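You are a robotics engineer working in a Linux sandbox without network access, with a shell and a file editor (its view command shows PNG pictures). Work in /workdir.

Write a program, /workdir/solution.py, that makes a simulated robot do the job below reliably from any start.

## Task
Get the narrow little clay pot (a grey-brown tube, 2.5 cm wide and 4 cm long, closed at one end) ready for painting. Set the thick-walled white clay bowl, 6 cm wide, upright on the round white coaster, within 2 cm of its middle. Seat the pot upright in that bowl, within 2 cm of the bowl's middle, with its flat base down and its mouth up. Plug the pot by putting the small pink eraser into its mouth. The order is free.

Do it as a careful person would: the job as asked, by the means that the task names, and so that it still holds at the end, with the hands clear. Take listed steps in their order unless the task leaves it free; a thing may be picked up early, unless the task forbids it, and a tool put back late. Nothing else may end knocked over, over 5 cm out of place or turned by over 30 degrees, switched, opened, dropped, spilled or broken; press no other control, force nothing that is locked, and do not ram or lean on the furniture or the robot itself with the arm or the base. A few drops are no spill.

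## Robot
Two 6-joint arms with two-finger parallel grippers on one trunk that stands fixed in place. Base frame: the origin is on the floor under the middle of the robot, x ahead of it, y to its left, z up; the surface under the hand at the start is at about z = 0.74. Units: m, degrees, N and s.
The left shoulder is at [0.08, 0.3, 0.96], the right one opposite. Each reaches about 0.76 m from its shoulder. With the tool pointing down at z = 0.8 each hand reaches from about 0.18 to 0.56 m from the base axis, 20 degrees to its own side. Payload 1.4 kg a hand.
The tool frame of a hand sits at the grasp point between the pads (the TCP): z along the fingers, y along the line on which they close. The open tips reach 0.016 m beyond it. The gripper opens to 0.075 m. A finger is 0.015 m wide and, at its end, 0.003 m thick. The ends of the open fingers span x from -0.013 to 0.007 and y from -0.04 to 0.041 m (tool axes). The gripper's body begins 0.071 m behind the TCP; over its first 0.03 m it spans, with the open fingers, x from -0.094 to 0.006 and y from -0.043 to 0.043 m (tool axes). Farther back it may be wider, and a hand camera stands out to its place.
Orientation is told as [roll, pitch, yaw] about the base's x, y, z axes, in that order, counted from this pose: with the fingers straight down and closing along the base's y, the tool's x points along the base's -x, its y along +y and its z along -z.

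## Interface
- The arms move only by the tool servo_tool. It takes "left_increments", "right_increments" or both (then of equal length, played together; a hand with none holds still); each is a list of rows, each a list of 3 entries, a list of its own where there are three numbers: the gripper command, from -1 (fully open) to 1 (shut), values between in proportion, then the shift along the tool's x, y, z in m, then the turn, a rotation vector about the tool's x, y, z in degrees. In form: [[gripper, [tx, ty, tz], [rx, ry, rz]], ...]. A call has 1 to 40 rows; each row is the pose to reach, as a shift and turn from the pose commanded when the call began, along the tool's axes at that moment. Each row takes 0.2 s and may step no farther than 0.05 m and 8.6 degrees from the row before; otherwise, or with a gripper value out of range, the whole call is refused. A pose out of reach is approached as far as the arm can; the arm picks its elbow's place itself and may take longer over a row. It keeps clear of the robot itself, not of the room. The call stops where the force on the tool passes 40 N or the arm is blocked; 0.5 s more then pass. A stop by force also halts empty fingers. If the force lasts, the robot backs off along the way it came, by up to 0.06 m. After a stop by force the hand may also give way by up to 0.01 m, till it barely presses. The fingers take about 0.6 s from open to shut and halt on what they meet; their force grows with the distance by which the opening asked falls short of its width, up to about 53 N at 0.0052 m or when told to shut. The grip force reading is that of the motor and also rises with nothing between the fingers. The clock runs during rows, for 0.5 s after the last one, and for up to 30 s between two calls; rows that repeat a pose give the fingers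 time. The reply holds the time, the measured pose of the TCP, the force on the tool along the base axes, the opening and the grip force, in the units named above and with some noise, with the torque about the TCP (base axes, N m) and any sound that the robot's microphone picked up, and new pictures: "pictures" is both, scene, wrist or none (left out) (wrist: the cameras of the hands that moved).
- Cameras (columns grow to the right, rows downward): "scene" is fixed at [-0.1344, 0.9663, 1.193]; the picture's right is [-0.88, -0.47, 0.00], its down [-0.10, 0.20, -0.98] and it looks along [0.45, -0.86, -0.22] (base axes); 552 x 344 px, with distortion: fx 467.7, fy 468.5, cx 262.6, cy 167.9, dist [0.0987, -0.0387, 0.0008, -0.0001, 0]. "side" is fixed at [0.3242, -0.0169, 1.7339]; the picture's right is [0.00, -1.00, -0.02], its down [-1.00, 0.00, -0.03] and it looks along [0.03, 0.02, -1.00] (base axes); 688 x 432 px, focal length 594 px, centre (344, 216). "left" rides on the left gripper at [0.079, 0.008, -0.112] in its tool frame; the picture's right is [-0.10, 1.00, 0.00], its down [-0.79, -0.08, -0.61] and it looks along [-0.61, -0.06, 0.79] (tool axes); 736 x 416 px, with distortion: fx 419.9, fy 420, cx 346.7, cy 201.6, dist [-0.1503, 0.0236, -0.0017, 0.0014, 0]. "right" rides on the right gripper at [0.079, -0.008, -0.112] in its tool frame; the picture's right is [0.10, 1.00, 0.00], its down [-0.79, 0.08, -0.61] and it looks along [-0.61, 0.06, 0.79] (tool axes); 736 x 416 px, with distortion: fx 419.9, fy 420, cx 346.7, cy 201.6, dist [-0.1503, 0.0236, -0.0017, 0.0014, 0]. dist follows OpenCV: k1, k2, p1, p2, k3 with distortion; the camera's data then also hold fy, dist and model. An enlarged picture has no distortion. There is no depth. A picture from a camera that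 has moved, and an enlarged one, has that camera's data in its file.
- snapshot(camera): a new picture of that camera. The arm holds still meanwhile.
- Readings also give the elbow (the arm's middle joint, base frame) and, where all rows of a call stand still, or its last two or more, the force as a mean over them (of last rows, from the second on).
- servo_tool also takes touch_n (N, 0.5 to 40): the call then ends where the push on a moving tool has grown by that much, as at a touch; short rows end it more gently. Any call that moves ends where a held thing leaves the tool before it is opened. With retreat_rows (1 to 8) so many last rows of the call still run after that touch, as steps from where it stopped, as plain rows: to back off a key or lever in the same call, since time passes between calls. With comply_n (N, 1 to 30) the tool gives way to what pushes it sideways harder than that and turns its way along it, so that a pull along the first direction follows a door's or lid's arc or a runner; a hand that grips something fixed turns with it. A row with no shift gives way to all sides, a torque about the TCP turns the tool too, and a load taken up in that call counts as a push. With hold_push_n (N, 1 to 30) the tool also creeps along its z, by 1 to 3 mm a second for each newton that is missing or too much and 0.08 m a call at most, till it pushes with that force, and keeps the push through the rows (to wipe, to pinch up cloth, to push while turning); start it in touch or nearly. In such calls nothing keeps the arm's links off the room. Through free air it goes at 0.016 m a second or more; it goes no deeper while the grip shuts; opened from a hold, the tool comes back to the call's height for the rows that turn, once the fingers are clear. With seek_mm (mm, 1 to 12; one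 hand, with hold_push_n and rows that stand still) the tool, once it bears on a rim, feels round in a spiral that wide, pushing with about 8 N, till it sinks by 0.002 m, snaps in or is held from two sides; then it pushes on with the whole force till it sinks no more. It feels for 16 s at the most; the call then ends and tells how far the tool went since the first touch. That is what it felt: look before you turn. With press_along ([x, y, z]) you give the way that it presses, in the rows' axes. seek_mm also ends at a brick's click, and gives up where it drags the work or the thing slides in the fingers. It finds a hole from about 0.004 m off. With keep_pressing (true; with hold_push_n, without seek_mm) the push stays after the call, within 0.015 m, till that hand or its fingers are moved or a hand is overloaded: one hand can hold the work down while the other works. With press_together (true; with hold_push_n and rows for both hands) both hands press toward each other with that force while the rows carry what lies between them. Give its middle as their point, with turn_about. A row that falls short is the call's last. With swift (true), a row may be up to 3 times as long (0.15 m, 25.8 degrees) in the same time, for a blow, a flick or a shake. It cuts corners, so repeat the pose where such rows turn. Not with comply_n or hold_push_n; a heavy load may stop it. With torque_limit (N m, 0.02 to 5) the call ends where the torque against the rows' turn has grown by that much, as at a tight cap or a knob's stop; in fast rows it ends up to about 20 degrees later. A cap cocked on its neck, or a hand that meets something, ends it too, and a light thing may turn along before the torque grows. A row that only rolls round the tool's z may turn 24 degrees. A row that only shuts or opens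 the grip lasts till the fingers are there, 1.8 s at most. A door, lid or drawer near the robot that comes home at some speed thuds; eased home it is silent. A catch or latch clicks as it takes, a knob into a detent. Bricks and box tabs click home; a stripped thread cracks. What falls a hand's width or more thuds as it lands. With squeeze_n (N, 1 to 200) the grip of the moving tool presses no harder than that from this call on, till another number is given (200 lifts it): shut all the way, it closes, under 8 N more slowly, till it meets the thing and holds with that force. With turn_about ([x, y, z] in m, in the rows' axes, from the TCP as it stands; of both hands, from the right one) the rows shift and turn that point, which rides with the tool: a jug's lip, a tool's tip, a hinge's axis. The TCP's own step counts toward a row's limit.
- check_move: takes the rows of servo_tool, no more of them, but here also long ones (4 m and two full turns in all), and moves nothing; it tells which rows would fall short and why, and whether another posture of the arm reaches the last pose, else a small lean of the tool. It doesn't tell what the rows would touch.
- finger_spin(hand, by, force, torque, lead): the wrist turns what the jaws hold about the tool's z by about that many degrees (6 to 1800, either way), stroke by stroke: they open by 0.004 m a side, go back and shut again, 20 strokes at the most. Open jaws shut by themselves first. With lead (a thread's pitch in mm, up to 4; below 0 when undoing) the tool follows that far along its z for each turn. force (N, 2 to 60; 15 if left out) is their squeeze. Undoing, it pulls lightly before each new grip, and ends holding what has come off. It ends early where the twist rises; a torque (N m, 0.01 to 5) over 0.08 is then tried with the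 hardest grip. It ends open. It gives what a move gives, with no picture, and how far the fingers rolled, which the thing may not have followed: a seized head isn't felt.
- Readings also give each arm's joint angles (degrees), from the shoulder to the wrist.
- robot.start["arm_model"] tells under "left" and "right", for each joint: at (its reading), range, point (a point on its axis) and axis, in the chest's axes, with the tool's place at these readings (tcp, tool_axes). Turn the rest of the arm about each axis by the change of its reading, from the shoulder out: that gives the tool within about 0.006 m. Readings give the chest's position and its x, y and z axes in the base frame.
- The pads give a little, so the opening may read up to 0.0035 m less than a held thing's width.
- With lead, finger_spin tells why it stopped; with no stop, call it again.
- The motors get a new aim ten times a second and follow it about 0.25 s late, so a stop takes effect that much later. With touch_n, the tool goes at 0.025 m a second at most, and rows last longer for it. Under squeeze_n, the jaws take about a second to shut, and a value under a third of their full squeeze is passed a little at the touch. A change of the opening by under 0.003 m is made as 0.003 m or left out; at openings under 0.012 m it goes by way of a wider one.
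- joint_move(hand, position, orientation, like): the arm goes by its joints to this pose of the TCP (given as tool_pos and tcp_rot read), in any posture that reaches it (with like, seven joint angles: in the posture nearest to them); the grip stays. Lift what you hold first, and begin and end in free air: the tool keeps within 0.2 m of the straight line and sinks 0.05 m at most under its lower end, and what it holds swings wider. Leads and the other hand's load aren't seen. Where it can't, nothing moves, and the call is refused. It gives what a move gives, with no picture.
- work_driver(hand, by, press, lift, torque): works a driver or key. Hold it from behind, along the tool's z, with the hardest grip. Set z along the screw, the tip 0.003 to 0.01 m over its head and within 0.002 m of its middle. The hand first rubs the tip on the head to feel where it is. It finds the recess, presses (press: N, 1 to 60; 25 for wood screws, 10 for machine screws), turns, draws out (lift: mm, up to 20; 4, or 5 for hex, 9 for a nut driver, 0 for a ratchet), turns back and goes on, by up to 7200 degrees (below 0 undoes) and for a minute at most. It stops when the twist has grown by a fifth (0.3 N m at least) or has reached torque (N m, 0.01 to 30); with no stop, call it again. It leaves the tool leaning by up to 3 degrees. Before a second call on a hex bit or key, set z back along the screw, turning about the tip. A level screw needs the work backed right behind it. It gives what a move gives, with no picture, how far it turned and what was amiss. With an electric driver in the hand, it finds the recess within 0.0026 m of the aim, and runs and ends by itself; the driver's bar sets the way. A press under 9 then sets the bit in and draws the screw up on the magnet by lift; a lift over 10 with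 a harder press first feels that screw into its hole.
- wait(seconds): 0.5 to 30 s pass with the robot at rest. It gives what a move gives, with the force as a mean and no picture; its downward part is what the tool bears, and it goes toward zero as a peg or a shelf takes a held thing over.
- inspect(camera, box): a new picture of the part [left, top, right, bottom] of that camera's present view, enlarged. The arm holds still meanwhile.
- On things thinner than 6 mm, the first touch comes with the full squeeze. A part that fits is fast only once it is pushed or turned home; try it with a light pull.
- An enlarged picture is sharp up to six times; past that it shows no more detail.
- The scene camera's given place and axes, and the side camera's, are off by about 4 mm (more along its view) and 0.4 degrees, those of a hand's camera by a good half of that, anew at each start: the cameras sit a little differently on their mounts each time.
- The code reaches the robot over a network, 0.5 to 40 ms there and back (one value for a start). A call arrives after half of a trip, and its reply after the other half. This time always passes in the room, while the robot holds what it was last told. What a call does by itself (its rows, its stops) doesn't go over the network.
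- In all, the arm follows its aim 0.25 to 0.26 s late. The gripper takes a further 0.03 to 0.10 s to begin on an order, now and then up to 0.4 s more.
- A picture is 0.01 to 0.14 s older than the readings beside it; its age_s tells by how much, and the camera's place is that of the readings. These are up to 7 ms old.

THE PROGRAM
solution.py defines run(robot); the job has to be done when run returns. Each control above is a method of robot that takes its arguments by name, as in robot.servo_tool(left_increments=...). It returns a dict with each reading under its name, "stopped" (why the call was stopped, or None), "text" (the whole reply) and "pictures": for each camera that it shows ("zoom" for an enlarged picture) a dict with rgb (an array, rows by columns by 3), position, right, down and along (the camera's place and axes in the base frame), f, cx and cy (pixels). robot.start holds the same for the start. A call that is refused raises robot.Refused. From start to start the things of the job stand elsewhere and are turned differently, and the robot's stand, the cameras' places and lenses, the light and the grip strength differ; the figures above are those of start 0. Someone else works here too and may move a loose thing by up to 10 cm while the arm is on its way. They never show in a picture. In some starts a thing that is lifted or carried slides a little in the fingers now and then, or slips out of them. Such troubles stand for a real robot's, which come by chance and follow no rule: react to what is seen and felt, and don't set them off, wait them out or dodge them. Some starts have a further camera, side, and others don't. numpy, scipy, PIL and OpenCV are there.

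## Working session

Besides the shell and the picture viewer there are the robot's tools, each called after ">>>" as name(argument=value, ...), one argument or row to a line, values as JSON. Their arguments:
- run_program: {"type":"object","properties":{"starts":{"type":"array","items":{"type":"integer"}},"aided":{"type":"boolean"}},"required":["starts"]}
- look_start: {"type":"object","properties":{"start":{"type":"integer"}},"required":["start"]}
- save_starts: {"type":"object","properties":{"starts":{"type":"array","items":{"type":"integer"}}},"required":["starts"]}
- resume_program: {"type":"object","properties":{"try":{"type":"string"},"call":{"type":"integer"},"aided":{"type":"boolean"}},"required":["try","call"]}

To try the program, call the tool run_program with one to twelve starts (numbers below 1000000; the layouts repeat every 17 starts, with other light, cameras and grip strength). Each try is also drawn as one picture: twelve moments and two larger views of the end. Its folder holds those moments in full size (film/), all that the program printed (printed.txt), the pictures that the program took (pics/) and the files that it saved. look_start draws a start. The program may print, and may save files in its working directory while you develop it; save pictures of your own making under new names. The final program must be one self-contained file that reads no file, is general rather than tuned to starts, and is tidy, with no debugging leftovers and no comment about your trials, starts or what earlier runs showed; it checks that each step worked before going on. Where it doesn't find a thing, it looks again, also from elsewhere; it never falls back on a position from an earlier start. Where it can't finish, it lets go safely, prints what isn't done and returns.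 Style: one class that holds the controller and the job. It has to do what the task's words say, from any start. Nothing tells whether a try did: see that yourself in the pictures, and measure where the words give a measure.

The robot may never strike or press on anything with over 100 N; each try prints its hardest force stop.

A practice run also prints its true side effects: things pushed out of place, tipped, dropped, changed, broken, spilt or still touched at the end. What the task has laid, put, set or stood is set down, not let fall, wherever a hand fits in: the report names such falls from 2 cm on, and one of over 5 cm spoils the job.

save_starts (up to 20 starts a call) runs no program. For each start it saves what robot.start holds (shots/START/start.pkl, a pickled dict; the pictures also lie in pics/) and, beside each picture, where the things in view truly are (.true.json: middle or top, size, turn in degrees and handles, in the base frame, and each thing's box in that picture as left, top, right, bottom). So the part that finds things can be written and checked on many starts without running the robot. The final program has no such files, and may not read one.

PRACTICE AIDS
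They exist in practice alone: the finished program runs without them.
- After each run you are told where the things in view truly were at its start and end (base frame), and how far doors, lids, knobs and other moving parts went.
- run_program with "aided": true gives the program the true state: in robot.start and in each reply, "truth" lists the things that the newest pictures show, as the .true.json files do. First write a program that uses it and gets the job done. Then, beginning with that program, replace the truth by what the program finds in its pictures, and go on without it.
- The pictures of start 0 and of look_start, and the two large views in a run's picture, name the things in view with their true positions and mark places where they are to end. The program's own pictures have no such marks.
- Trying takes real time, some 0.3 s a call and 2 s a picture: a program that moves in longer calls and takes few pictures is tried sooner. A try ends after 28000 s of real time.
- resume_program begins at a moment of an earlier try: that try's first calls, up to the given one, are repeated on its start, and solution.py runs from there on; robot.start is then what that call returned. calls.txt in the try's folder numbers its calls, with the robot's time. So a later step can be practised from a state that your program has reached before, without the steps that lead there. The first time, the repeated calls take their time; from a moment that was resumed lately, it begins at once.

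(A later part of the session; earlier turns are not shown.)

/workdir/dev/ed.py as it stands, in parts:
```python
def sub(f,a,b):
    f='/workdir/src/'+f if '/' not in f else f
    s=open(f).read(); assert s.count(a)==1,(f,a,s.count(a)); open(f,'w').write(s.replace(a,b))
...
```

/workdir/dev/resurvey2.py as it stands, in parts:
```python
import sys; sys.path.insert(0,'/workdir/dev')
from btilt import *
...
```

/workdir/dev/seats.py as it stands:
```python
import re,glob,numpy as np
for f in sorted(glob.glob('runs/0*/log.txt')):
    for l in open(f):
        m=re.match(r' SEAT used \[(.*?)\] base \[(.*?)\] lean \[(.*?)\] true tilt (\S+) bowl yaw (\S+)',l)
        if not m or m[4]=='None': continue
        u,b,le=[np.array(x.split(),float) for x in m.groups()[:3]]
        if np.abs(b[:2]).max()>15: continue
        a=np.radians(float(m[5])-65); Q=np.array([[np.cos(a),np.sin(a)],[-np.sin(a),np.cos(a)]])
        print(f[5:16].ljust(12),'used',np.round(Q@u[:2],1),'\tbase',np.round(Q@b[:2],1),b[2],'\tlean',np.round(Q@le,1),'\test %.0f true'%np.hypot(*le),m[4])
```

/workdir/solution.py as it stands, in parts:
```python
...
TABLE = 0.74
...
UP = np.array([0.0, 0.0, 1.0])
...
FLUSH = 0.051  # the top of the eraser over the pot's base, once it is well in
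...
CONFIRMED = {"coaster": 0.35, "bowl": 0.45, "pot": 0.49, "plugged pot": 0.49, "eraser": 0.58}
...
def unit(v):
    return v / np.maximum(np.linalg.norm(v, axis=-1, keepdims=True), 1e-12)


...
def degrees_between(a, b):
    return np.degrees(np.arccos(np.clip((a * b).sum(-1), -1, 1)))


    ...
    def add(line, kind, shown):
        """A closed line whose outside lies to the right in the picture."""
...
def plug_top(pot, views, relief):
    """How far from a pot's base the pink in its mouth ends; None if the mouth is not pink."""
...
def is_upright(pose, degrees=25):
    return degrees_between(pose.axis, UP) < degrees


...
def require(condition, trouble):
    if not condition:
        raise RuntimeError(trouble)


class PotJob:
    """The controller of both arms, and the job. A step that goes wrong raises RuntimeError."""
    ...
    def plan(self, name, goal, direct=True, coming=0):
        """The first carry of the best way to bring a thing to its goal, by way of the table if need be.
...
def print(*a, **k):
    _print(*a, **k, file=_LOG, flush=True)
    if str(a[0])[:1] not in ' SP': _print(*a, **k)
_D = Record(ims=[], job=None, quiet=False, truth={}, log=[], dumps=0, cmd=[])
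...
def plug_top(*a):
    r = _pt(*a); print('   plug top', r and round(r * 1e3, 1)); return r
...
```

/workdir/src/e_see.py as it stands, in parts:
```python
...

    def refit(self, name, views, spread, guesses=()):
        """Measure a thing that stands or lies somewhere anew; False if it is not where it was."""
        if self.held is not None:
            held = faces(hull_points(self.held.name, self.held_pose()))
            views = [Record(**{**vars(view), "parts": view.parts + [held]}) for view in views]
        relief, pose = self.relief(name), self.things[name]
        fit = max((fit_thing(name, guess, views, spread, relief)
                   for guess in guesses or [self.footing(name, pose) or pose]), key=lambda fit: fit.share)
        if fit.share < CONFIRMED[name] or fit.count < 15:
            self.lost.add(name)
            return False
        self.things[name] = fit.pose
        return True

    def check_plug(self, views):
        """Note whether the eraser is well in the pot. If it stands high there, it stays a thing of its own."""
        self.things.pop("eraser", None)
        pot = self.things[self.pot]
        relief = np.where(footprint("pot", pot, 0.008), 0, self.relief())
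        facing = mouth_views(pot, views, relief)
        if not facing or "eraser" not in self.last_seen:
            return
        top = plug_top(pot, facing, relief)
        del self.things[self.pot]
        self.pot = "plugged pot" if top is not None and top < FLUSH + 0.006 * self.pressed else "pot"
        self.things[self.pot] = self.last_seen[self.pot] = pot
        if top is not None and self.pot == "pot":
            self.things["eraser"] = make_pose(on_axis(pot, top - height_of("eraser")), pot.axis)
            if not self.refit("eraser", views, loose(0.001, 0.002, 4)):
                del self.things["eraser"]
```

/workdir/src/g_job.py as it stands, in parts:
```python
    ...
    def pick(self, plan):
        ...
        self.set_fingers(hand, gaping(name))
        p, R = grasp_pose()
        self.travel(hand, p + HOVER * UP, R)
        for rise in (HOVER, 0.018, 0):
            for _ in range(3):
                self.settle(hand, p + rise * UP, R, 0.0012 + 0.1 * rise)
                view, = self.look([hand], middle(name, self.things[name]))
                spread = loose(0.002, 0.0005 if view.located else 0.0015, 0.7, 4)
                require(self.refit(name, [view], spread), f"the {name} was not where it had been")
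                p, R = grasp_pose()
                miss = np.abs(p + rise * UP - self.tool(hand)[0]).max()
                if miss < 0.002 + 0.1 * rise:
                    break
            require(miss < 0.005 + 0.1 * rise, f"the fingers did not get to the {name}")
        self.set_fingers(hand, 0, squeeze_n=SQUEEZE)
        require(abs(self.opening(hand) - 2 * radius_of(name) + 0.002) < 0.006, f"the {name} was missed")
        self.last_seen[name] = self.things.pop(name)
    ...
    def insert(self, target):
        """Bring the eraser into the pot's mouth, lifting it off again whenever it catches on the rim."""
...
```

```bash
cd /workdir; cat src/f_move.py; cat dev/footer.py
```

```text
    # ------------------------------------------------------------ moving

    def note(self, reply):
        if "left_tool_pos" in reply:
            self.reading = reply
        return reply

    def way(self, hand, start, end):
        """Joint angles along a straight line between poses as read, turning as the joints would."""
        arm, share = self.arms[hand], np.linspace(0, 1, 25)[:, None]
        first, last = inverse(arm, *start)[0], inverse(arm, *end)[0]
        R = forward(arm, first + share * (last - first))[1]
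        return np.clip(inverse(arm, start[0] + share * (end[0] - start[0]), R, LEAST_BEND)[0], *arm.limits.T)

    def drive(self, paths, step, rests=1):
        """Take the arms along joint paths, at so many metres a row.

        A joint sticks until its aim leads it by its play, so the aims lead by that much."""
        aims, senses, lengths = {}, {}, []
        for hand, q in paths.items():
            arm = self.arms[hand]
            senses[hand] = np.clip(np.gradient(q, axis=0) * len(q) / STILL, -1, 1)
            led = np.clip(q + arm.bias + senses[hand] * PLAY, *arm.limits.T)
            aims[hand] = np.vstack([arm.aim, led])
            p, R = forward(arm, aims[hand])[:2]
            lengths += [np.linalg.norm(np.diff(p, axis=0), axis=1) / step,
                        np.linalg.norm(np.diff(R, axis=0), axis=(1, 2)) / np.radians(8)]
        along = np.r_[0, np.cumsum(np.max(lengths, axis=0) + 1e-6)]
        marks = np.linspace(0, along[-1], int(along[-1]) + 2)[1:]
        for part in np.array_split(marks, len(marks) // 34 + 1):
            rows = {hand + "_increments": self.rows(hand, interp1d(along, aims[hand], axis=0)(
                np.r_[part, [part[-1]] * rests])) for hand in paths}
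            reply = self.note(self.robot.servo_tool(**rows, pictures="none"))
            trouble = reply["stopped"] or "out of reach" * ("out of reach" in reply["text"])
            for hand in paths if trouble else []:
                self.arms[hand].aim, self.arms[hand].doubt = self.joints(hand), np.full(6, 5.0)
            self.check_hold()
            require(not trouble, f"a move fell short: {trouble}")
        for hand, q in paths.items():
            self.learn_friction(self.arms[hand], q[-1] - q[0], q[-1] - self.joints(hand), senses[hand][-1])

    @staticmethod
    def learn_friction(arm, asked, lack, senses):
        """Joints that stayed stuck get more lead for a while; the others tell where the aims truly are."""
        moved = np.abs(senses) == 1
        stuck = moved & (senses * lack > 0.6 * np.abs(asked))
        gain = (moved & ~stuck) * arm.doubt / (arm.doubt + 1)
        arm.aim = arm.aim - gain * (lack + arm.bias - SAG)
        arm.doubt = (1 - gain) * arm.doubt + 0.002
        boost = senses * np.minimum(0.4 * np.abs(lack) + STILL, 5 * STILL)
        arm.bias = np.where(stuck, arm.bias + boost, SAG + 0.7 * (arm.bias - SAG))

    def rows(self, hand, aims):
        """Rows of servo_tool for a series of joint aims, the last of which is kept in mind."""
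        arm = self.arms[hand]
        (here, axes), (p, R) = forward(arm, arm.aim)[:2], forward(arm, aims)[:2]
        arm.aim = aims[-1]
        return [[self.grips[hand], shift.tolist(), turning.tolist()] for shift, turning
                in zip((p - here) @ axes, np.degrees(rotation_vector(axes.T @ R)))]

    def glide(self, goals, step=0.03, rests=1):
        """Move the hands straight to true poses."""
        self.drive({hand: self.way(hand, read_tool(self.reading, hand), self.as_read(hand, *goal))
                    for hand, goal in goals.items()}, step, rests)

    def nudge(self, hand, p, R, step=0.01):
        """A short move to a true pose, by only those joints that help more than they jitter."""
        q, (here, axes) = self.joints(hand), self.tool(hand)
        wanted = CARE * np.r_[p - here, rotation_vector(R @ axes.T)]
        effects = CARE[:, None] * jacobian(self.arms[hand], q) * JOINT_CHOICES[:, None]
        moves = np.linalg.pinv(effects) @ wanted
        costs = ((apply(effects, moves) - wanted) ** 2).sum(1) + 0.7 * ((effects * JITTER) ** 2).sum((1, 2))
        self.drive({hand: np.linspace(q, q + moves[costs.argmin()], 2)}, step, rests=0)

    def settle(self, hand, p, R, tolerance=0.001, step=0.01):
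        """Move to a true pose nearby, and correct until the readings are within a tolerance of it."""
        if np.linalg.norm(p - self.tool(hand)[0]) > 0.012:
            self.glide({hand: (p, R)}, step, rests=0)
        for leeway in np.linspace(1, 2, 6):
            here, axes = self.tool(hand)
            if np.linalg.norm(CARE * np.r_[p - here, rotation_vector(R @ axes.T)]) < leeway * tolerance:
                break
            self.nudge(hand, p, R, step)

    def relax(self, hand):
        """Put the aims in the middle of the joints' play, where the arm holds still."""
        self.drive({hand: np.array([self.joints(hand)] * 2)}, 0.02, rests=0)

    def check_hold(self):
        if self.held is not None and self.opening(self.held.hand) < self.held.width - 0.006:
            name, self.held = self.held.name, None
            raise RuntimeError(f"the {name} slipped from the fingers")

    def set_fingers(self, hand, opening, **options):
        self.relax(hand)
        self.grips[hand] = float(np.clip(1 - 2 * opening / FULL_OPENING, -1, 1))
        rows = [[self.grips[hand], [0, 0, 0], [0, 0, 0]]] * 3
        self.note(self.robot.servo_tool(**{hand + "_increments": rows}, pictures="none", **options))

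    def sink(self, hand, p, R, way_up, depth):
        """Go down a line, to at most a depth past a true pose, until something bears the hand.

        Returns how far it stays short of that pose."""
        height, stalls = (self.tool(hand)[0] - p) @ way_up, 0
        while height > 0.001 - depth and stalls < (3 if height > 0.0015 else 1):
            self.nudge(hand, p + max(height - 0.003, -depth) * way_up, R, 0.006)
            before, height = height, (self.tool(hand)[0] - p) @ way_up
            stalls += before - height < 0.0008
        self.arms[hand].bias = SAG
        return height

    def raise_hand(self, hand, rise, step=0.01):
        p, R = self.tool(hand)
        self.glide({hand: (p + rise * UP, R)}, step)

    def arm_points(self, hand, p, R):
        """Points on a hand and along its forearm, at true poses of the tool."""
        arm = self.arms[hand]
        joints = forward(arm, inverse(arm, p, R)[0])[2]
        forearm = np.linspace(joints[..., 2, :], joints[..., 3, :], 20, axis=-2)
        return np.concatenate([p[..., None, :] + hand_points(self.opening(hand))[0] @ np.swapaxes(R, -1, -2),
                               forearm], -2)

    def obstacles(self, hand):
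        """The relief, with the other arm as a tall block, and with wherever a lost thing may be."""
        points = self.arm_points(self.other(hand), *self.tool(self.other(hand)))
        block = np.zeros(self.clutter.shape)
        np.maximum.at(block, cell_index(points), points[:, 2] - TABLE + 0.1)
        relief = np.maximum(self.relief(), widen(block, 0.016))
        for name in self.lost & set(self.things):
            relief = np.maximum(relief, widen(heights_of(name, self.things[name]), 0.1))
        return relief

    def travel(self, hand, p, R):
        """Bring a hand to a true pose: up, across and down, as low as clears all on the way."""
        clear = clearance(self.obstacles(hand))
        points, margins = hand_points(self.opening(hand))
        if self.holds(hand):
            load = hull_points(self.held.name, self.held.grip)
            points, margins = np.vstack([points, load]), np.r_[margins, np.zeros(len(load))]
        start, axes = self.tool(hand)
        best = None
        for height in np.arange(min(start[2], p[2]), max(start[2], p[2], 0.99) + 0.01, 0.01):
            first, last = (np.r_[place[:2], max(place[2], height)] for place in (start, p))
            q = self.way(hand, self.as_read(hand, first, axes), self.as_read(hand, last, R))
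            places, turns = self.as_true(hand, *forward(self.arms[hand], q)[:2])
            gap = (clear(places[:, None] + points @ np.swapaxes(turns, 1, 2)) - margins).min()
            if best is None or gap > best[0] + 0.002:
                best = gap, first, last
            if gap > WIDE_BERTH:
                break
        _, first, last = best
        for leg in [(first, axes)] * int(first[2] > start[2]) + [(last, R)] + [(p, R)] * int(last[2] > p[2]):
            self.glide({hand: leg}, 0.02 if self.holds(hand) else 0.03)

    def park(self, hand):
        goal = np.array([0.33, 0.34 if hand == "left" else -0.34, 0.98])
        if np.linalg.norm(self.tool(hand)[0] - goal) > 0.03:
            self.travel(hand, goal, DOWN)

    # ------------------------------------------------------------ planning

    def room(self, hand, p, R):
        """Degrees to the nearest joint limit at true poses."""
        room = inverse(self.arms[hand], p, R)[1]
        near = room > -8
        room[near] = inverse(self.arms[hand], *self.as_read(hand, p[near], R[near]))[1]
        return room

    def rate(self, hand, name, p, R, clear):
        """How well the hand can take or leave a thing at these poses: 1 with ease, under 0 not."""
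        score = np.full(p.shape[:-1], -1.0)
        good = (R[..., 2, 2] < -0.3) & (np.abs(R[..., 2, 1]) < 0.3)
        score[good] = np.minimum(self.room(hand, p[good], R[good]),
                                 self.room(hand, p[good] + HOVER * UP, R[good]) + 2) / 10
        good = score > 0.2
        score[~good] = -1
        points, margins = hand_points(gaping(name))
        tips = hand_points(2 * radius_of(name) + 0.004)[0]
        tips = tips[tips[:, 2] > 0.005]
        points, margins = np.vstack([points, tips]), np.r_[margins, np.zeros(len(tips))]
        gaps = (clear(p[good][:, None] + points @ np.swapaxes(R[good], 1, 2)) - margins).min(1)
        reach, R = score[good], R[good]
        forward_way = unit((p[good] - self.arms[hand].points[0]) * [1, 1, 0])
        awkward = np.linalg.norm(R[:, :, 1] - np.cross(UP, forward_way), axis=1)
        score[good] = (np.minimum(reach, gaps / 0.008).clip(-1, 1) + 0.06 * reach.clip(0, 2) + 4 * gaps
                       - 0.05 * awkward - 0.4 * np.abs(R[:, 2, 1]) - 0.3 * (1 + R[:, 2, 2])
                       - 0.3 * R[:, 2, 0].clip(0))
        return score

    def clearance_for(self, name, coming=0):
        """Clearance from all but a thing. The fingers may come close to the rim that it goes into."""
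        relief = self.relief(name)
        if name == "eraser":
            relief = np.maximum(self.relief(name, "pot"), heights_of("pot", self.things["pot"]) - 0.006)
        if name == "bowl":
            relief = self.relief(name, "coaster")
        return clearance(np.maximum(relief, coming))

    def stops(self, name, start):
        """Poses on the table in which a thing may be left for a while, each with a cost."""
        axes = [UP] + [turn(UP, a)[:, 0] for a in np.radians(np.arange(0, 360, 30))
                       if name in LONG and not is_upright(start)]
        taken = [(middle(other, pose), extent(other) + 0.1 * (other in self.lost))
                 for other, pose in self.things.items() if other != name] + [(p, 0.03) for p in self.shunned]
        stops = []
        for spot, cost in self.spots:
            gap = min(apart(spot, place[:2]) - size for place, size in taken) - extent(name)
            cost = (0.1 + 0.05 * cost + 8 * max(0.035 - gap, 0) * (name != "eraser")
                    + 0.2 * apart(spot, start.p[:2]) + 0.2 * apart(spot, self.things["coaster"].p[:2]))
            stops += [(resting(name, spot, axis), cost) for axis in axes if gap > 0.012]
        return stops

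    def plan(self, name, goal, direct=True, coming=0):
        """The first carry of the best way to bring a thing to its goal, by way of the table if need be.

        The relief that is coming will be in the way by the time of the last carry."""
        grips, start = nominal_grips(name), self.things[name]
        now, later = self.clearance_for(name), self.clearance_for(name, coming)

        def ratings(pose, clear):
            return np.array([self.rate(hand, name, *tool_poses(grips, pose), clear).max(-1) for hand in HANDS])

        def chain(first, rest):
            return np.minimum(first, rest) + 0.08 * rest.clip(0)

        taking, ending = ratings(start, now), ratings(goal, later)
        ending[:, 1:] = -1
        value = chain(ratings(start, later), ending) - 9 * (not direct or not is_upright(start, 45))
        options = [(value.max(), value, goal)]
        stops = self.stops(name, start)
        if value.max() < 0.77 and stops:
            stops, costs = zip(*stops)
            upright = np.array([is_upright(stop) for stop in stops])[:, None, None, None]
            again = np.array([ratings(stop, later) for stop in stops])
            askew = [np.roll(again, steps, -1) - 0.12 * abs(steps) for steps in range(-2, 3)]
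            leaving = np.where(upright & (name in LONG), np.max(askew, axis=0), again)
            onward = np.where(upright, np.minimum(again, ending), -9)
            for carries in range(1, 4):
                arriving = np.minimum(leaving, onward.max((1, 2, 3), keepdims=True))
                arriving -= np.reshape(costs, upright.shape)
                options += [(value.max() - 0.15 * carries, value, stop)
                            for value, stop in zip(chain(taking, arriving), stops)]
                onward = np.minimum(again, arriving.max(0))
        _, value, place = max(options, key=lambda option: option[0])
        require(value.max() > -0.75, f"no way was found to take the {name}")
        hand, *which = np.unravel_index((value + 0.02 * taking).argmax(), value.shape)
        grip = make_pose(grips.p[tuple(which)], grips.axis[tuple(which)])
        p, R = tool_poses(grip, start)
        return Record(name=name, hand=HANDS[hand], grip=grip, value=value.max(),
                      R=R[self.rate(HANDS[hand], name, p, R, now).argmax()],
                      stop=None if place is goal else place)

    def outlook(self, hand, target, beside=None):
        """A pose from which a hand's camera sees a place well, and across another line of sight."""
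        shoulder = self.arms[hand].points[0]
        bearing = np.degrees(np.arctan2(*(target - shoulder)[1::-1]))
        yaw, pitch, distance = (a.ravel() for a in np.meshgrid(
            np.arange(-70, 71, 10), np.arange(-10, 46, 5), np.arange(0.19, 0.45, 0.025)))
        R = tool_axes(bearing + yaw, pitch)
        eyes = target - distance[:, None] * (R @ SIGHT)
        p = eyes - R @ CAMERA
        good = self.room(hand, p, R) > 4
        p, R, eyes, distance = p[good], R[good], eyes[good], distance[good]
        points, margins = hand_points(self.opening(hand))
        gaps = (clearance(self.obstacles(hand))(p[:, None] + points @ np.swapaxes(R, 1, 2)) - margins).min(1)
        marks = target + box_corners((-0.008, -0.008, -0.004), (0.008, 0.008, 0.004))
        parts = [faces(corners) for corners in self.hand_corners(self.other(hand))]
        seen = (over_relief(eyes[:, None], marks, self.clutter)
                & ~blocked(parts, eyes[:, None], marks, 0.0)).mean(1)
        sight = unit(target - eyes)
        worker = KDTree(self.arm_points(self.other(hand), *self.tool(self.other(hand))))
        elbow_room = worker.query(self.arm_points(hand, p, R)[:, ::4], distance_upper_bound=0.2)[0].min(1)
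        score = 2 * seen - 1.5 * distance - 9 * (gaps < WIDE_BERTH) - 9 * (elbow_room < ARMS_APART)
        if beside is None:
            score -= sight[:, 2]
        else:
            across = np.abs(np.cross(unit(sight * [1, 1, 0]), unit(beside * [1, 1, 0]))[:, 2])
            score += np.minimum(across, 0.85) - 2 * np.abs(sight[:, 2] + 0.5)
        if not len(score) or score.max() < -4:
            return None
        return p[score.argmax()], R[score.argmax()]


# ======== development logging
import pickle as _pk, time as _tm, traceback as _tb
np.set_printoptions(precision=1, suppress=True, linewidth=200)
_LOG = open('log.txt', 'w'); _print = print
def print(*a, **k):
    _print(*a, **k, file=_LOG, flush=True)
    if str(a[0])[:1] not in ' SP': _print(*a, **k)
_D = Record(ims=[], job=None, quiet=False, truth={}, log=[], dumps=0, cmd=[])
_N = {'round clay coaster': 'coaster', 'clay pinch bowl': 'bowl', 'tall clay pot': 'pot', 'pink eraser': 'eraser'}
def _draw(view, name, pose, relief, text):
    pts, n, k = outline(name, pose, view); px = project(view, pts)[0]; seen = in_sight(view, pts, relief)
    c = project(view, middle(name, pose)); r = (radius_of(name) * 1.1 + height_of(name) * .4 + .008) * view.f / c[1]; S = 240
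    s = S / 2 / r; M = np.array([[s, 0, S / 2 - s * c[0][0]], [0, s, S / 2 - s * c[0][1]]])
    im = cv2.warpAffine(view.rgb, M, (S, S), flags=cv2.INTER_LINEAR); im = np.uint8(np.clip(im * (220 / max(np.percentile(im, 98), 1)), 0, 255))
    for p, kk, ss in zip(np.clip(px @ M[:, :2].T + M[:, 2], -999, 999), k, seen):
        cv2.circle(im, (int(p[0] * 16), int(p[1] * 16)), 12, [(0, 255, 0), (0, 255, 255), (255, 255, 0)][int(kk)] if ss else (255, 0, 0), -1, cv2.LINE_AA, 4)
    cv2.putText(im, text, (2, 13), 0, .45, (0, 0, 0), 3); cv2.putText(im, text, (2, 13), 0, .45, (255, 255, 255), 1)
    return im
_fit = fit_thing
def fit_thing(name, pose, views, spread, relief, *a, **k):
    f = _fit(name, pose, views, spread, relief, *a, **k)
    if _D.quiet: _D.cands.append(f)
    else:
        n = len(_D.ims)
        print('    fit#%d %s share %.2f n %d moved' % (n, name, f.share, f.count), (middle(name, f.pose) - middle(name, pose)) * 1e3,
              'turned %.1f tilt %.1f base' % (degrees_between(f.pose.axis, pose.axis), degrees_between(f.pose.axis, UP)), (f.pose.p - [0, 0, TABLE]) * 1e3)
        for v in views[:2]: _D.ims.append(_draw(v, name, f.pose, relief, '%d %s %.2f' % (n, v.hand[0], f.share)))
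        if len(views) < 3:
            slim = [Record(**{**{q: w for q, w in vars(v).items() if q not in ('free', 'modes')}, 'rgb': cv2.imencode('.jpg', v.rgb, [cv2.IMWRITE_JPEG_QUALITY, 97])[1], 'valid': cv2.imencode('.png', v.valid)[1]}) for v in views]
            _D.log.append((n, name, pose, slim, spread, cv2.imencode('.png', np.uint8(np.clip(relief * 1000, 0, 255)))[1], f, dict(_D.truth)))
    return f
def _wrap(name, before=None, after=None):
    old = getattr(PotJob, name)
    def new(self, *a, **k):
        s = before(self, *a, **k) if before else None
        try: r = old(self, *a, **k)
        except RuntimeError:
            if name == 'survey': after(self, None, s)
            if name == 'glide': after(self, False, s, *a)
            raise
        if after: after(self, r, s, *a, **k)
        return r
    setattr(PotJob, name, new)
def _sb(J, *a): _D.quiet = True
def _sa(J, r, s, *a):
    _D.quiet = False
    print('SURVEY', {k: (middle(k, v) * 1e3, v.axis) if not is_upright(v) else middle(k, v) * 1e3 for k, v in J.things.items()}, 'seats', {h: v * 1e3 for h, v in J.seats.items()})
    im = cv2.applyColorMap(np.clip(J.relief() / .05 * 200 + 30, 0, 255).astype(np.uint8), cv2.COLORMAP_TURBO)[::-1, ::-1]
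    cv2.imwrite('relief%d.png' % _D.dumps, im)
    _pk.dump({**{k: v for k, v in vars(J).items() if k not in ('robot', 'views', 'reading')}, 'reading': {k: v for k, v in J.reading.items() if k != 'pictures'}}, open('state%d.pkl' % _D.dumps, 'wb')); _D.dumps += 1
_wrap('survey', _sb, _sa)
def _ga(J, r, s, goals, *a, **k):
    if _D.quiet and r is None: return
    for h, (p, R) in goals.items():
        q, Q = J.tool(h); print('  glide', h[0], 'to', (p - [0, 0, TABLE]) * 1e3, 'by', (p - s[h]) * 1e3, 'miss', (q - p) * 1e3, '%.1f' % np.degrees(np.linalg.norm(rotation_vector(Q @ R.T))), 'F', np.array(J.reading[h + '_wrist_force']), 'w %.1f' % (J.opening(h) * 1e3), J.reading.get('stopped') or '', '' if r is None else 'FALSE')
_wrap('glide', lambda J, goals, *a, **k: {h: J.tool(h)[0] for h in goals}, _ga)
def _news():
    n = {k: (t['centre'], t['tilt']) for k, t in _D.truth.items() if _D.last.get(k) != (t['centre'], t['tilt'])}; _D.last.update(n); return n or ''
def _la(J, V, s, hands, *a):
    out = []
    for v, (p0, R0) in zip(V, s):
        p, R = J.tool(v.hand); out += [v.hand[0] + ('' if v.located else ' UNLOCATED'), (p - p0) * 1e3, '%.1f' % np.degrees(np.linalg.norm(rotation_vector(R @ R0.T)))]
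    print('   look', *out, _news())
_D.last = {}
_wrap('look', lambda J, hands, *a: [J.tool(h) for h in hands], _la)
def _ea(J, r, s, h, p, R, *a):
    if len(_D.cmd) == s[1]: return
    q, Q = J.tool(h); print('  settle', h[0], 'by', (p - s[0]) * 1e3, 'miss', (q - p) * 1e3, '%.1f' % np.degrees(np.linalg.norm(rotation_vector(Q @ R.T))), 'calls', len(_D.cmd) - s[1])
_wrap('settle', lambda J, h, *a: (J.tool(h)[0], len(_D.cmd)), _ea)
def _kb(J, h, p, *a): _D.trace = []; return p
def _ka(J, r, s, *a): print('  sink', None if r is None else '%.1f' % (r * 1e3), *[(t - s) * 1e3 for t in _D.trace]); _D.trace = []
_D.trace = []
_wrap('sink', _kb, _ka)
_wrap('nudge', None, lambda J, r, s, h, *a: _D.trace.append(J.tool(h)[0]))
def _pa(J, r, s, *a):
    print('PLAN', r.name, r.hand, 'lean %.0f' % np.degrees(np.arctan2(-r.grip.axis[0], -r.grip.axis[2])), 'z', np.round(r.R[:, 2], 2).tolist(), '->', 'seat' if r.stop is None else (middle(r.name, r.stop) * 1e3, r.stop.axis), 'v %.2f' % r.value, 't %.0f' % J.reading['clock'])
_wrap('next_carry', None, _pa)
_wrap('set_fingers', None, lambda J, r, s, h, o, **k: print('  fingers', h[0], '%.1f -> %.1f' % (o * 1e3, J.opening(h) * 1e3), 'force', J.reading[h + '_gripper_force'], J.reading.get('stopped') or ''))
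_wrap('pick', None, lambda J, r, s, *a: print(' PICKED'))
def _ua(J, r, s, *a):
    if J.pot in J.things and J.things[J.pot].p[2] > TABLE + .01 and J.last_name == J.pot: print(' SEAT used', s * 1e3, 'base', (J.things[J.pot].p - J.things['bowl'].p) * 1e3, 'lean', np.degrees(J.things[J.pot].axis[:2]), 'true tilt', _D.truth.get('pot', {}).get('tilt'), 'bowl yaw', _D.truth.get('bowl', {}).get('yaw'))
    else: print(' PUT')
def _ub(J): J.last_name = J.held.name; return J.level_offset
_wrap('put', _ub, _ua)
_wrap('outlook', None, lambda J, r, s, *a: print('  outlook', r and (r[0] * 1e3, r[1][:, 2])))
_wrap('press_plug', lambda J: print('PRESS'))
_wrap('destination', None, lambda J, r, s: print('  dest', r.support, r.place.p * 1e3, 'score %.2f' % r.score, 'z', np.round(r.R[:, 2], 2).tolist(), 'free %.1f' % (J.free_length() * 1e3)))
def _fb(J, *a): _D.cands = []
def _fa(J, r, s, name, *a):
    C = sorted(zip(_D.cands, _D.costs), key=lambda c: c[1] - c[0].share)
    print('   find', name, r, *['| %.2f-%.2f n%d %s t%.0f' % (f.share, c, f.count, np.int32(middle(name, f.pose) * 1e3), degrees_between(f.pose.axis, UP)) for k, (f, c) in enumerate(C) if all(np.linalg.norm(f.pose.p - g.pose.p) > .005 for g, _ in C[:k])][:3])
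_D.cands = []
_wrap('find', _fb, _fa)
_wrap('guesses', None, lambda J, r, s, *a: setattr(_D, 'costs', [g[2] for g in r]))
_pt = plug_top
def plug_top(*a):
    r = _pt(*a); print('   plug top', r and round(r * 1e3, 1)); return r
class _Robot:
    def __init__(s, r): s.r = r; s.start = r.start; s.Refused = r.Refused
    def __getattr__(s, n):
        def call(**k):
            r = getattr(s.r, n)(**k)
            for t in r.get('truth') or []:
                if t['name'] in _N: _D.truth[_N[t['name']]] = t
            _D.cmd.append((n, k, {q: w for q, w in r.items() if q not in ('pictures', 'truth')}))
            for line in r['text'].split('\n'):
                if 'heard' in line.lower(): print('  SOUND', line[:200])
                if 'leant' in line or 'out of reach' in line: print('! ' + line[:150])
            return r
        return call
_run = run
def run(robot):
    t0 = _tm.time()
    try: _run(_Robot(robot))
    except Exception: print(_tb.format_exc())
    print('time %.0f cpu %.0f' % (_tm.time() - t0, _tm.process_time()))
    for k in range(0, len(_D.ims), 48):
        ims = _D.ims[k:k + 48]; ims += [ims[0] * 0] * (-len(ims) % 8)
        cv2.imwrite('fits%d.jpg' % (k // 48), np.vstack([np.hstack(ims[i:i + 8]) for i in range(0, len(ims), 8)])[..., ::-1])
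    _pk.dump(_D.log, open('fits.pkl', 'wb')); _pk.dump(_D.cmd, open('cmd.pkl', 'wb'))
```

```bash
cd /workdir; cat dev/ed.py; python dev/seats.py 2>&1 | tail -60; sed -n 110,125p src/a_base.py
```

```text
def sub(f,a,b):
    f='/workdir/src/'+f if '/' not in f else f
    s=open(f).read(); assert s.count(a)==1,(f,a,s.count(a)); open(f,'w').write(s.replace(a,b))
def between(f,a,b,new):
    f='/workdir/src/'+f if '/' not in f else f
    s=open(f).read(); assert s.count(a)==1,(f,a,s.count(a)); i=s.index(a); j=s.index(b,i) if b else len(s); open(f,'w').write(s[:i]+new+s[j:])
020_start11  used [0. 0.] 	base [-1.4 -0.8] 10.1 	lean [10.5  2.8] 	est 11 true 11
020_start11  used [1.8 0.1] 	base [0.5 0.2] 11.4 	lean [-0.5 -2.2] 	est 2 true 2
020_start2/  used [0. 0.] 	base [ 0.2 -0.6] 10.6 	lean [ 7.8 -1.1] 	est 8 true 10
020_start2/  used [ 2.6 -0.9] 	base [0.9 0.1] 10.2 	lean [-0.3 -0.4] 	est 1 true 1
020_start5/  used [0. 0.] 	base [-0.5 -0.6] 10.0 	lean [10.2  0.6] 	est 10 true 11
020_start5/  used [ 2.7 -0.4] 	base [ 0.  -0.8] 10.6 	lean [ 1.5 -0.3] 	est 2 true 1
020_start6/  used [0. 0.] 	base [-0.4 -1.2] 10.2 	lean [8.9 2.5] 	est 9 true 10
020_start6/  used [ 2.5 -0.4] 	base [-0.2  0.4] 10.9 	lean [ 1.9 -1.3] 	est 2 true 3
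022_start12  used [0. 0.] 	base [-1.3 -0.8] 9.3 	lean [10.9 -3.7] 	est 12 true 13
022_start12  used [ 2.2 -2. ] 	base [-1.1 -2.2] 9.7 	lean [9.2 3. ] 	est 10 true 10
022_start12  used [ 1.8 -1.2] 	base [-0.8 -1.3] 8.8 	lean [7.6 3.2] 	est 8 true 9
022_start13  used [0. 0.] 	base [ 1.6 -1.3] 10.5 	lean [-1.3  1.5] 	est 2 true 2
022_start14  used [0. 0.] 	base [ 0.7 -0.5] 11.2 	lean [0.6 0.6] 	est 1 true 1
022_start15  used [0. 0.] 	base [-0.2 -0.3] 9.9 	lean [ 9.6 -0.2] 	est 10 true 10
022_start15  used [ 2.8 -0.4] 	base [-1.4  0.6] 10.4 	lean [10.4 -5.2] 	est 12 true 11
022_start15  used [ 1.9 -1.1] 	base [ 1.  -1.2] 11.0 	lean [-2.1 -0.4] 	est 2 true 2
022_start16  used [0. 0.] 	base [-1. -1.] 9.9 	lean [10.5  1.9] 	est 11 true 10
022_start16  used [ 2.3 -0.5] 	base [ 1.8 -0.7] 11.0 	lean [-1.9  0. ] 	est 2 true 1
022_start3/  used [0. 0.] 	base [-0.8 -0.8] 9.5 	lean [ 9.3 -0.2] 	est 9 true 10
022_start3/  used [ 2.2 -0.8] 	base [ 0.3 -0.7] 10.2 	lean [ 0.9 -3.2] 	est 3 true 4
022_start4/  used [0. 0.] 	base [-1.1 -0.2] 10.7 	lean [11.4 -3.8] 	est 12 true 12
022_start4/  used [ 2.6 -1.3] 	base [ 1.1 -0.6] 11.6 	lean [-1.5  1.3] 	est 2 true 1
022_start8/  used [0. 0.] 	base [ 0.8 -1.1] 10.0 	lean [9.4 4.7] 	est 10 true 11
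022_start8/  used [3.7 0.4] 	base [ 0.5 -0.4] 11.6 	lean [-1.2 -2.6] 	est 3 true 1
022_start9/  used [0. 0.] 	base [-0.8 -0.9] 9.6 	lean [ 9.3 -0.4] 	est 9 true 10
022_start9/  used [ 2.1 -1.1] 	base [ 0.2 -0.6] 10.0 	lean [3.1 0.3] 	est 3 true 3
023_start17  used [0. 0.] 	base [1.1 1. ] 10.8 	lean [-0.8 -1. ] 	est 1 true 1
023_start18  used [0. 0.] 	base [-0.3 -0.7] 10.8 	lean [ 2.1 -1.6] 	est 3 true 2
023_start19  used [0. 0.] 	base [1.5 0.6] 10.5 	lean [10.4 -3.5] 	est 11 true 11
023_start19  used [ 4.7 -0.4] 	base [-0.3 -0.8] 10.6 	lean [ 8.7 -0.1] 	est 9 true 11
023_start20  used [0. 0.] 	base [-1.1 -0.7] 9.2 	lean [ 9.3 -1.9] 	est 10 true 10
023_start20  used [ 1.8 -1.3] 	base [-0.8 -0.4] 9.5 	lean [ 9.8 -1.4] 	est 10 true 10
023_start20  used [ 2.2 -0.8] 	base [0.2 0.5] 10.1 	lean [ 1.9 -3.1] 	est 4 true 4
023_start21  used [0. 0.] 	base [-0.2 -0.8] 10.7 	lean [10.5 -3.1] 	est 11 true 12
023_start21  used [ 3.  -1.9] 	base [ 0.5 -1.3] 11.1 	lean [-0.   3.1] 	est 3 true 3
023_start22  used [0. 0.] 	base [0.9 0.3] 10.5 	lean [-1.  -0.6] 	est 1 true 2
023_start23  used [0. 0.] 	base [-0.2  1. ] 10.5 	lean [ 6.  -3.4] 	est 7 true 7
023_start23  used [ 1.7 -0. ] 	base [0.4 0.5] 10.6 	lean [ 3.6 -3.1] 	est 5 true 5
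023_start24  used [0. 0.] 	base [-0.6  0.4] 10.4 	lean [ 1.9 -1.8] 	est 3 true 2
023_start25  used [0. 0.] 	base [0.8 1.4] 10.3 	lean [10.4 -5.6] 	est 12 true 12
023_start25  used [ 4.  -0.3] 	base [0.8 0.4] 11.2 	lean [-2.8 -6.6] 	est 7 true 6
025_start26  used [0. 0.] 	base [-1.1 -0.8] 9.8 	lean [ 9.8 -0.1] 	est 10 true 11
025_start26  used [ 2.7 -1.2] 	base [-0.6 -0.6] 10.2 	lean [10.  -0.3] 	est 10 true 11
025_start26  used [ 2.9 -0.8] 	base [-1.2 -1. ] 9.8 	lean [9.6 1.4] 	est 10 true 10
025_start26  used [ 2.9 -0.8] 	base [-1.1 -1.8] 10.1 	lean [11.   1.2] 	est 11 true 11
025_start26  used [ 2.6 -1.6] 	base [-0.4 -1.2] 10.1 	lean [4.8 2.9] 	est 6 true 6
025_start27  used [0. 0.] 	base [-0.8 -0.8] 9.9 	lean [10.1  0.8] 	est 10 true 10
025_start27  used [ 2.9 -0.7] 	base [ 0.9 -1.2] 11.1 	lean [-1.2  0.9] 	est 1 true 1
025_start28  used [0. 0.] 	base [-0.2 -0. ] 10.8 	lean [ 8.7 -3.4] 	est 9 true 11
025_start28  used [ 2.8 -1.2] 	base [2.8 0.2] 11.3 	lean [ 0.6 -0.6] 	est 1 true 1
025_start29  used [0. 0.] 	base [-0.5 -0.2] 11.2 	lean [ 1.7 -1. ] 	est 2 true 2
025_start30  used [0. 0.] 	base [-0.5 -1. ] 11.2 	lean [ 7.7 -4. ] 	est 9 true 12
025_start30  used [ 1.9 -2.3] 	base [ 0.6 -2. ] 11.2 	lean [0.2 3.4] 	est 3 true 3
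025_start32  used [0. 0.] 	base [1.2 0.1] 10.5 	lean [-0.2 -1.3] 	est 1 true 1
025_start33  used [0. 0.] 	base [-1.  -0.3] 9.9 	lean [10.2 -1.4] 	est 10 true 11
025_start33  used [ 2.9 -0.9] 	base [-0.9 -1. ] 9.6 	lean [10.6  3.1] 	est 11 true 11
025_start33  used [ 2.9 -0. ] 	base [-0.7 -0.8] 9.5 	lean [9.9 3.2] 	est 10 true 11
025_start33  used [3.  0.1] 	base [-0.9 -0.8] 9.6 	lean [10.4  2.8] 	est 11 true 11
025_start33  used [3. 0.] 	base [ 0.7 -0. ] 10.2 	lean [1.3 1.3] 	est 2 true 2
025_start34  used [0. 0.] 	base [1.8 1. ] 11.2 	lean [0.3 0.3] 	est 0 true 1
        (0.35, 0.15, 0.98, -20, 0), (0.43, 0.14, 0.99, -20, 7), (0.43, 0.215, 0.99, -10, 7),
        (0.515, 0.135, 1.0, -15, 24), (0.52, 0.205, 1.0, -8, 21), (0.52, 0.275, 1.0, 0, 20)]
TOUR_SHIFTS = [(0.0, 0.0, 0.0), (0.01, 0.07, 0.0), (-0.04, -0.015, 0.02)]  # for looking from elsewhere
SURVEY_PASSES = [(0.002, 0.06), (0.002, 0.016), (0.001, 0.004)]
CLOSE_PASSES = [(0.002, 0.024), (0.0012, 0.008), (0.0007, 0.003)]
MOST_STEPS = 26
MOST_TROUBLES = 10


# ---------------------------------------------------------------- geometry

def unit(v):
    return v / np.maximum(np.linalg.norm(v, axis=-1, keepdims=True), 1e-12)


def skew(v):
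```

```bash
cd /workdir; cp -r src src_025; cat > /tmp/e1.py <<'EOF'
import sys; sys.path.insert(0,'/workdir/dev')
from ed import *
sub('e_see.py','''    def refit(self, name, views, spread, guesses=()):
        """Measure a thing that stands or lies somewhere anew; False if it is not where it was."""''','''    def refit(self, name, views, spread, guesses=(), may_hide=False):
        """Measure a thing that stands or lies somewhere anew; False if it is not where it was.

        One that may hide behind the others keeps its pose if it does."""''')
sub('e_see.py','''        if fit.share < CONFIRMED[name] or fit.count < 15:
            self.lost.add(name)''','''        if fit.count < 15 and may_hide:
            return True
        if fit.share < CONFIRMED[name] or fit.count < 15:
            self.lost.add(name)''')
sub('g_job.py','''require(self.refit(name, [view], spread), f"the {name} was not where it had been")''','''require(self.refit(name, [view], spread, may_hide=True), f"the {name} was not where it had been")''')
sub('e_see.py','''        top = plug_top(pot, facing, relief)
        del self.things[self.pot]
        self.pot = "plugged pot" if top is not None and top < FLUSH + 0.006 * self.pressed else "pot"''','''        top = plug_top(pot, facing, relief)
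        highest = FLUSH + 0.006 * (self.pressed or self.pot == "plugged pot")
        del self.things[self.pot]
        self.pot = "plugged pot" if top is not None and top < highest else "pot"''')
EOF
python /tmp/e1.py; cat > dev/exp9.py <<'EOF'


# ======== experiment: repeated seating
MOST_STEPS = 80
_E = Record(k=0, dir=None, plan=[(3, 1.0), (4, 1.0), (4, 2.0), (3, 2.0), (5, 2.0)] * 3)
_put0 = PotJob.put
def _put(J):
    name = J.held.name
    _put0(J)
    if name == 'plugged pot' and J.things.get(name) is not None and J.things[name].p[2] > TABLE + .01:
        if _E.k: print('SEATEXP', _E.plan[_E.k - 1], _D.truth['pot']['tilt'], 'est %.1f' % degrees_between(J.things[name].axis, UP))
        if not is_upright(J.things[name], 7): _E.dir = unit(J.level_offset * [1, 1, 0])
        if _E.dir is None: _E.dir = np.array([1., -.2, 0])
        if _E.k < len(_E.plan):
            a, b = _E.plan[_E.k]; J.level_offset = (a * _E.dir + b * UP) / 1000
        _E.k += 1
PotJob.put = _put
_seated0 = PotJob.is_seated
PotJob.is_seated = lambda J, n, s: _seated0(J, n, s) and (s != 'bowl' or _E.k > len(_E.plan))
EOF
sh dev/build.sh; cat dev/exp9.py >> solution.py; python -m py_compile solution.py
```

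```text
2033 solution.py
```

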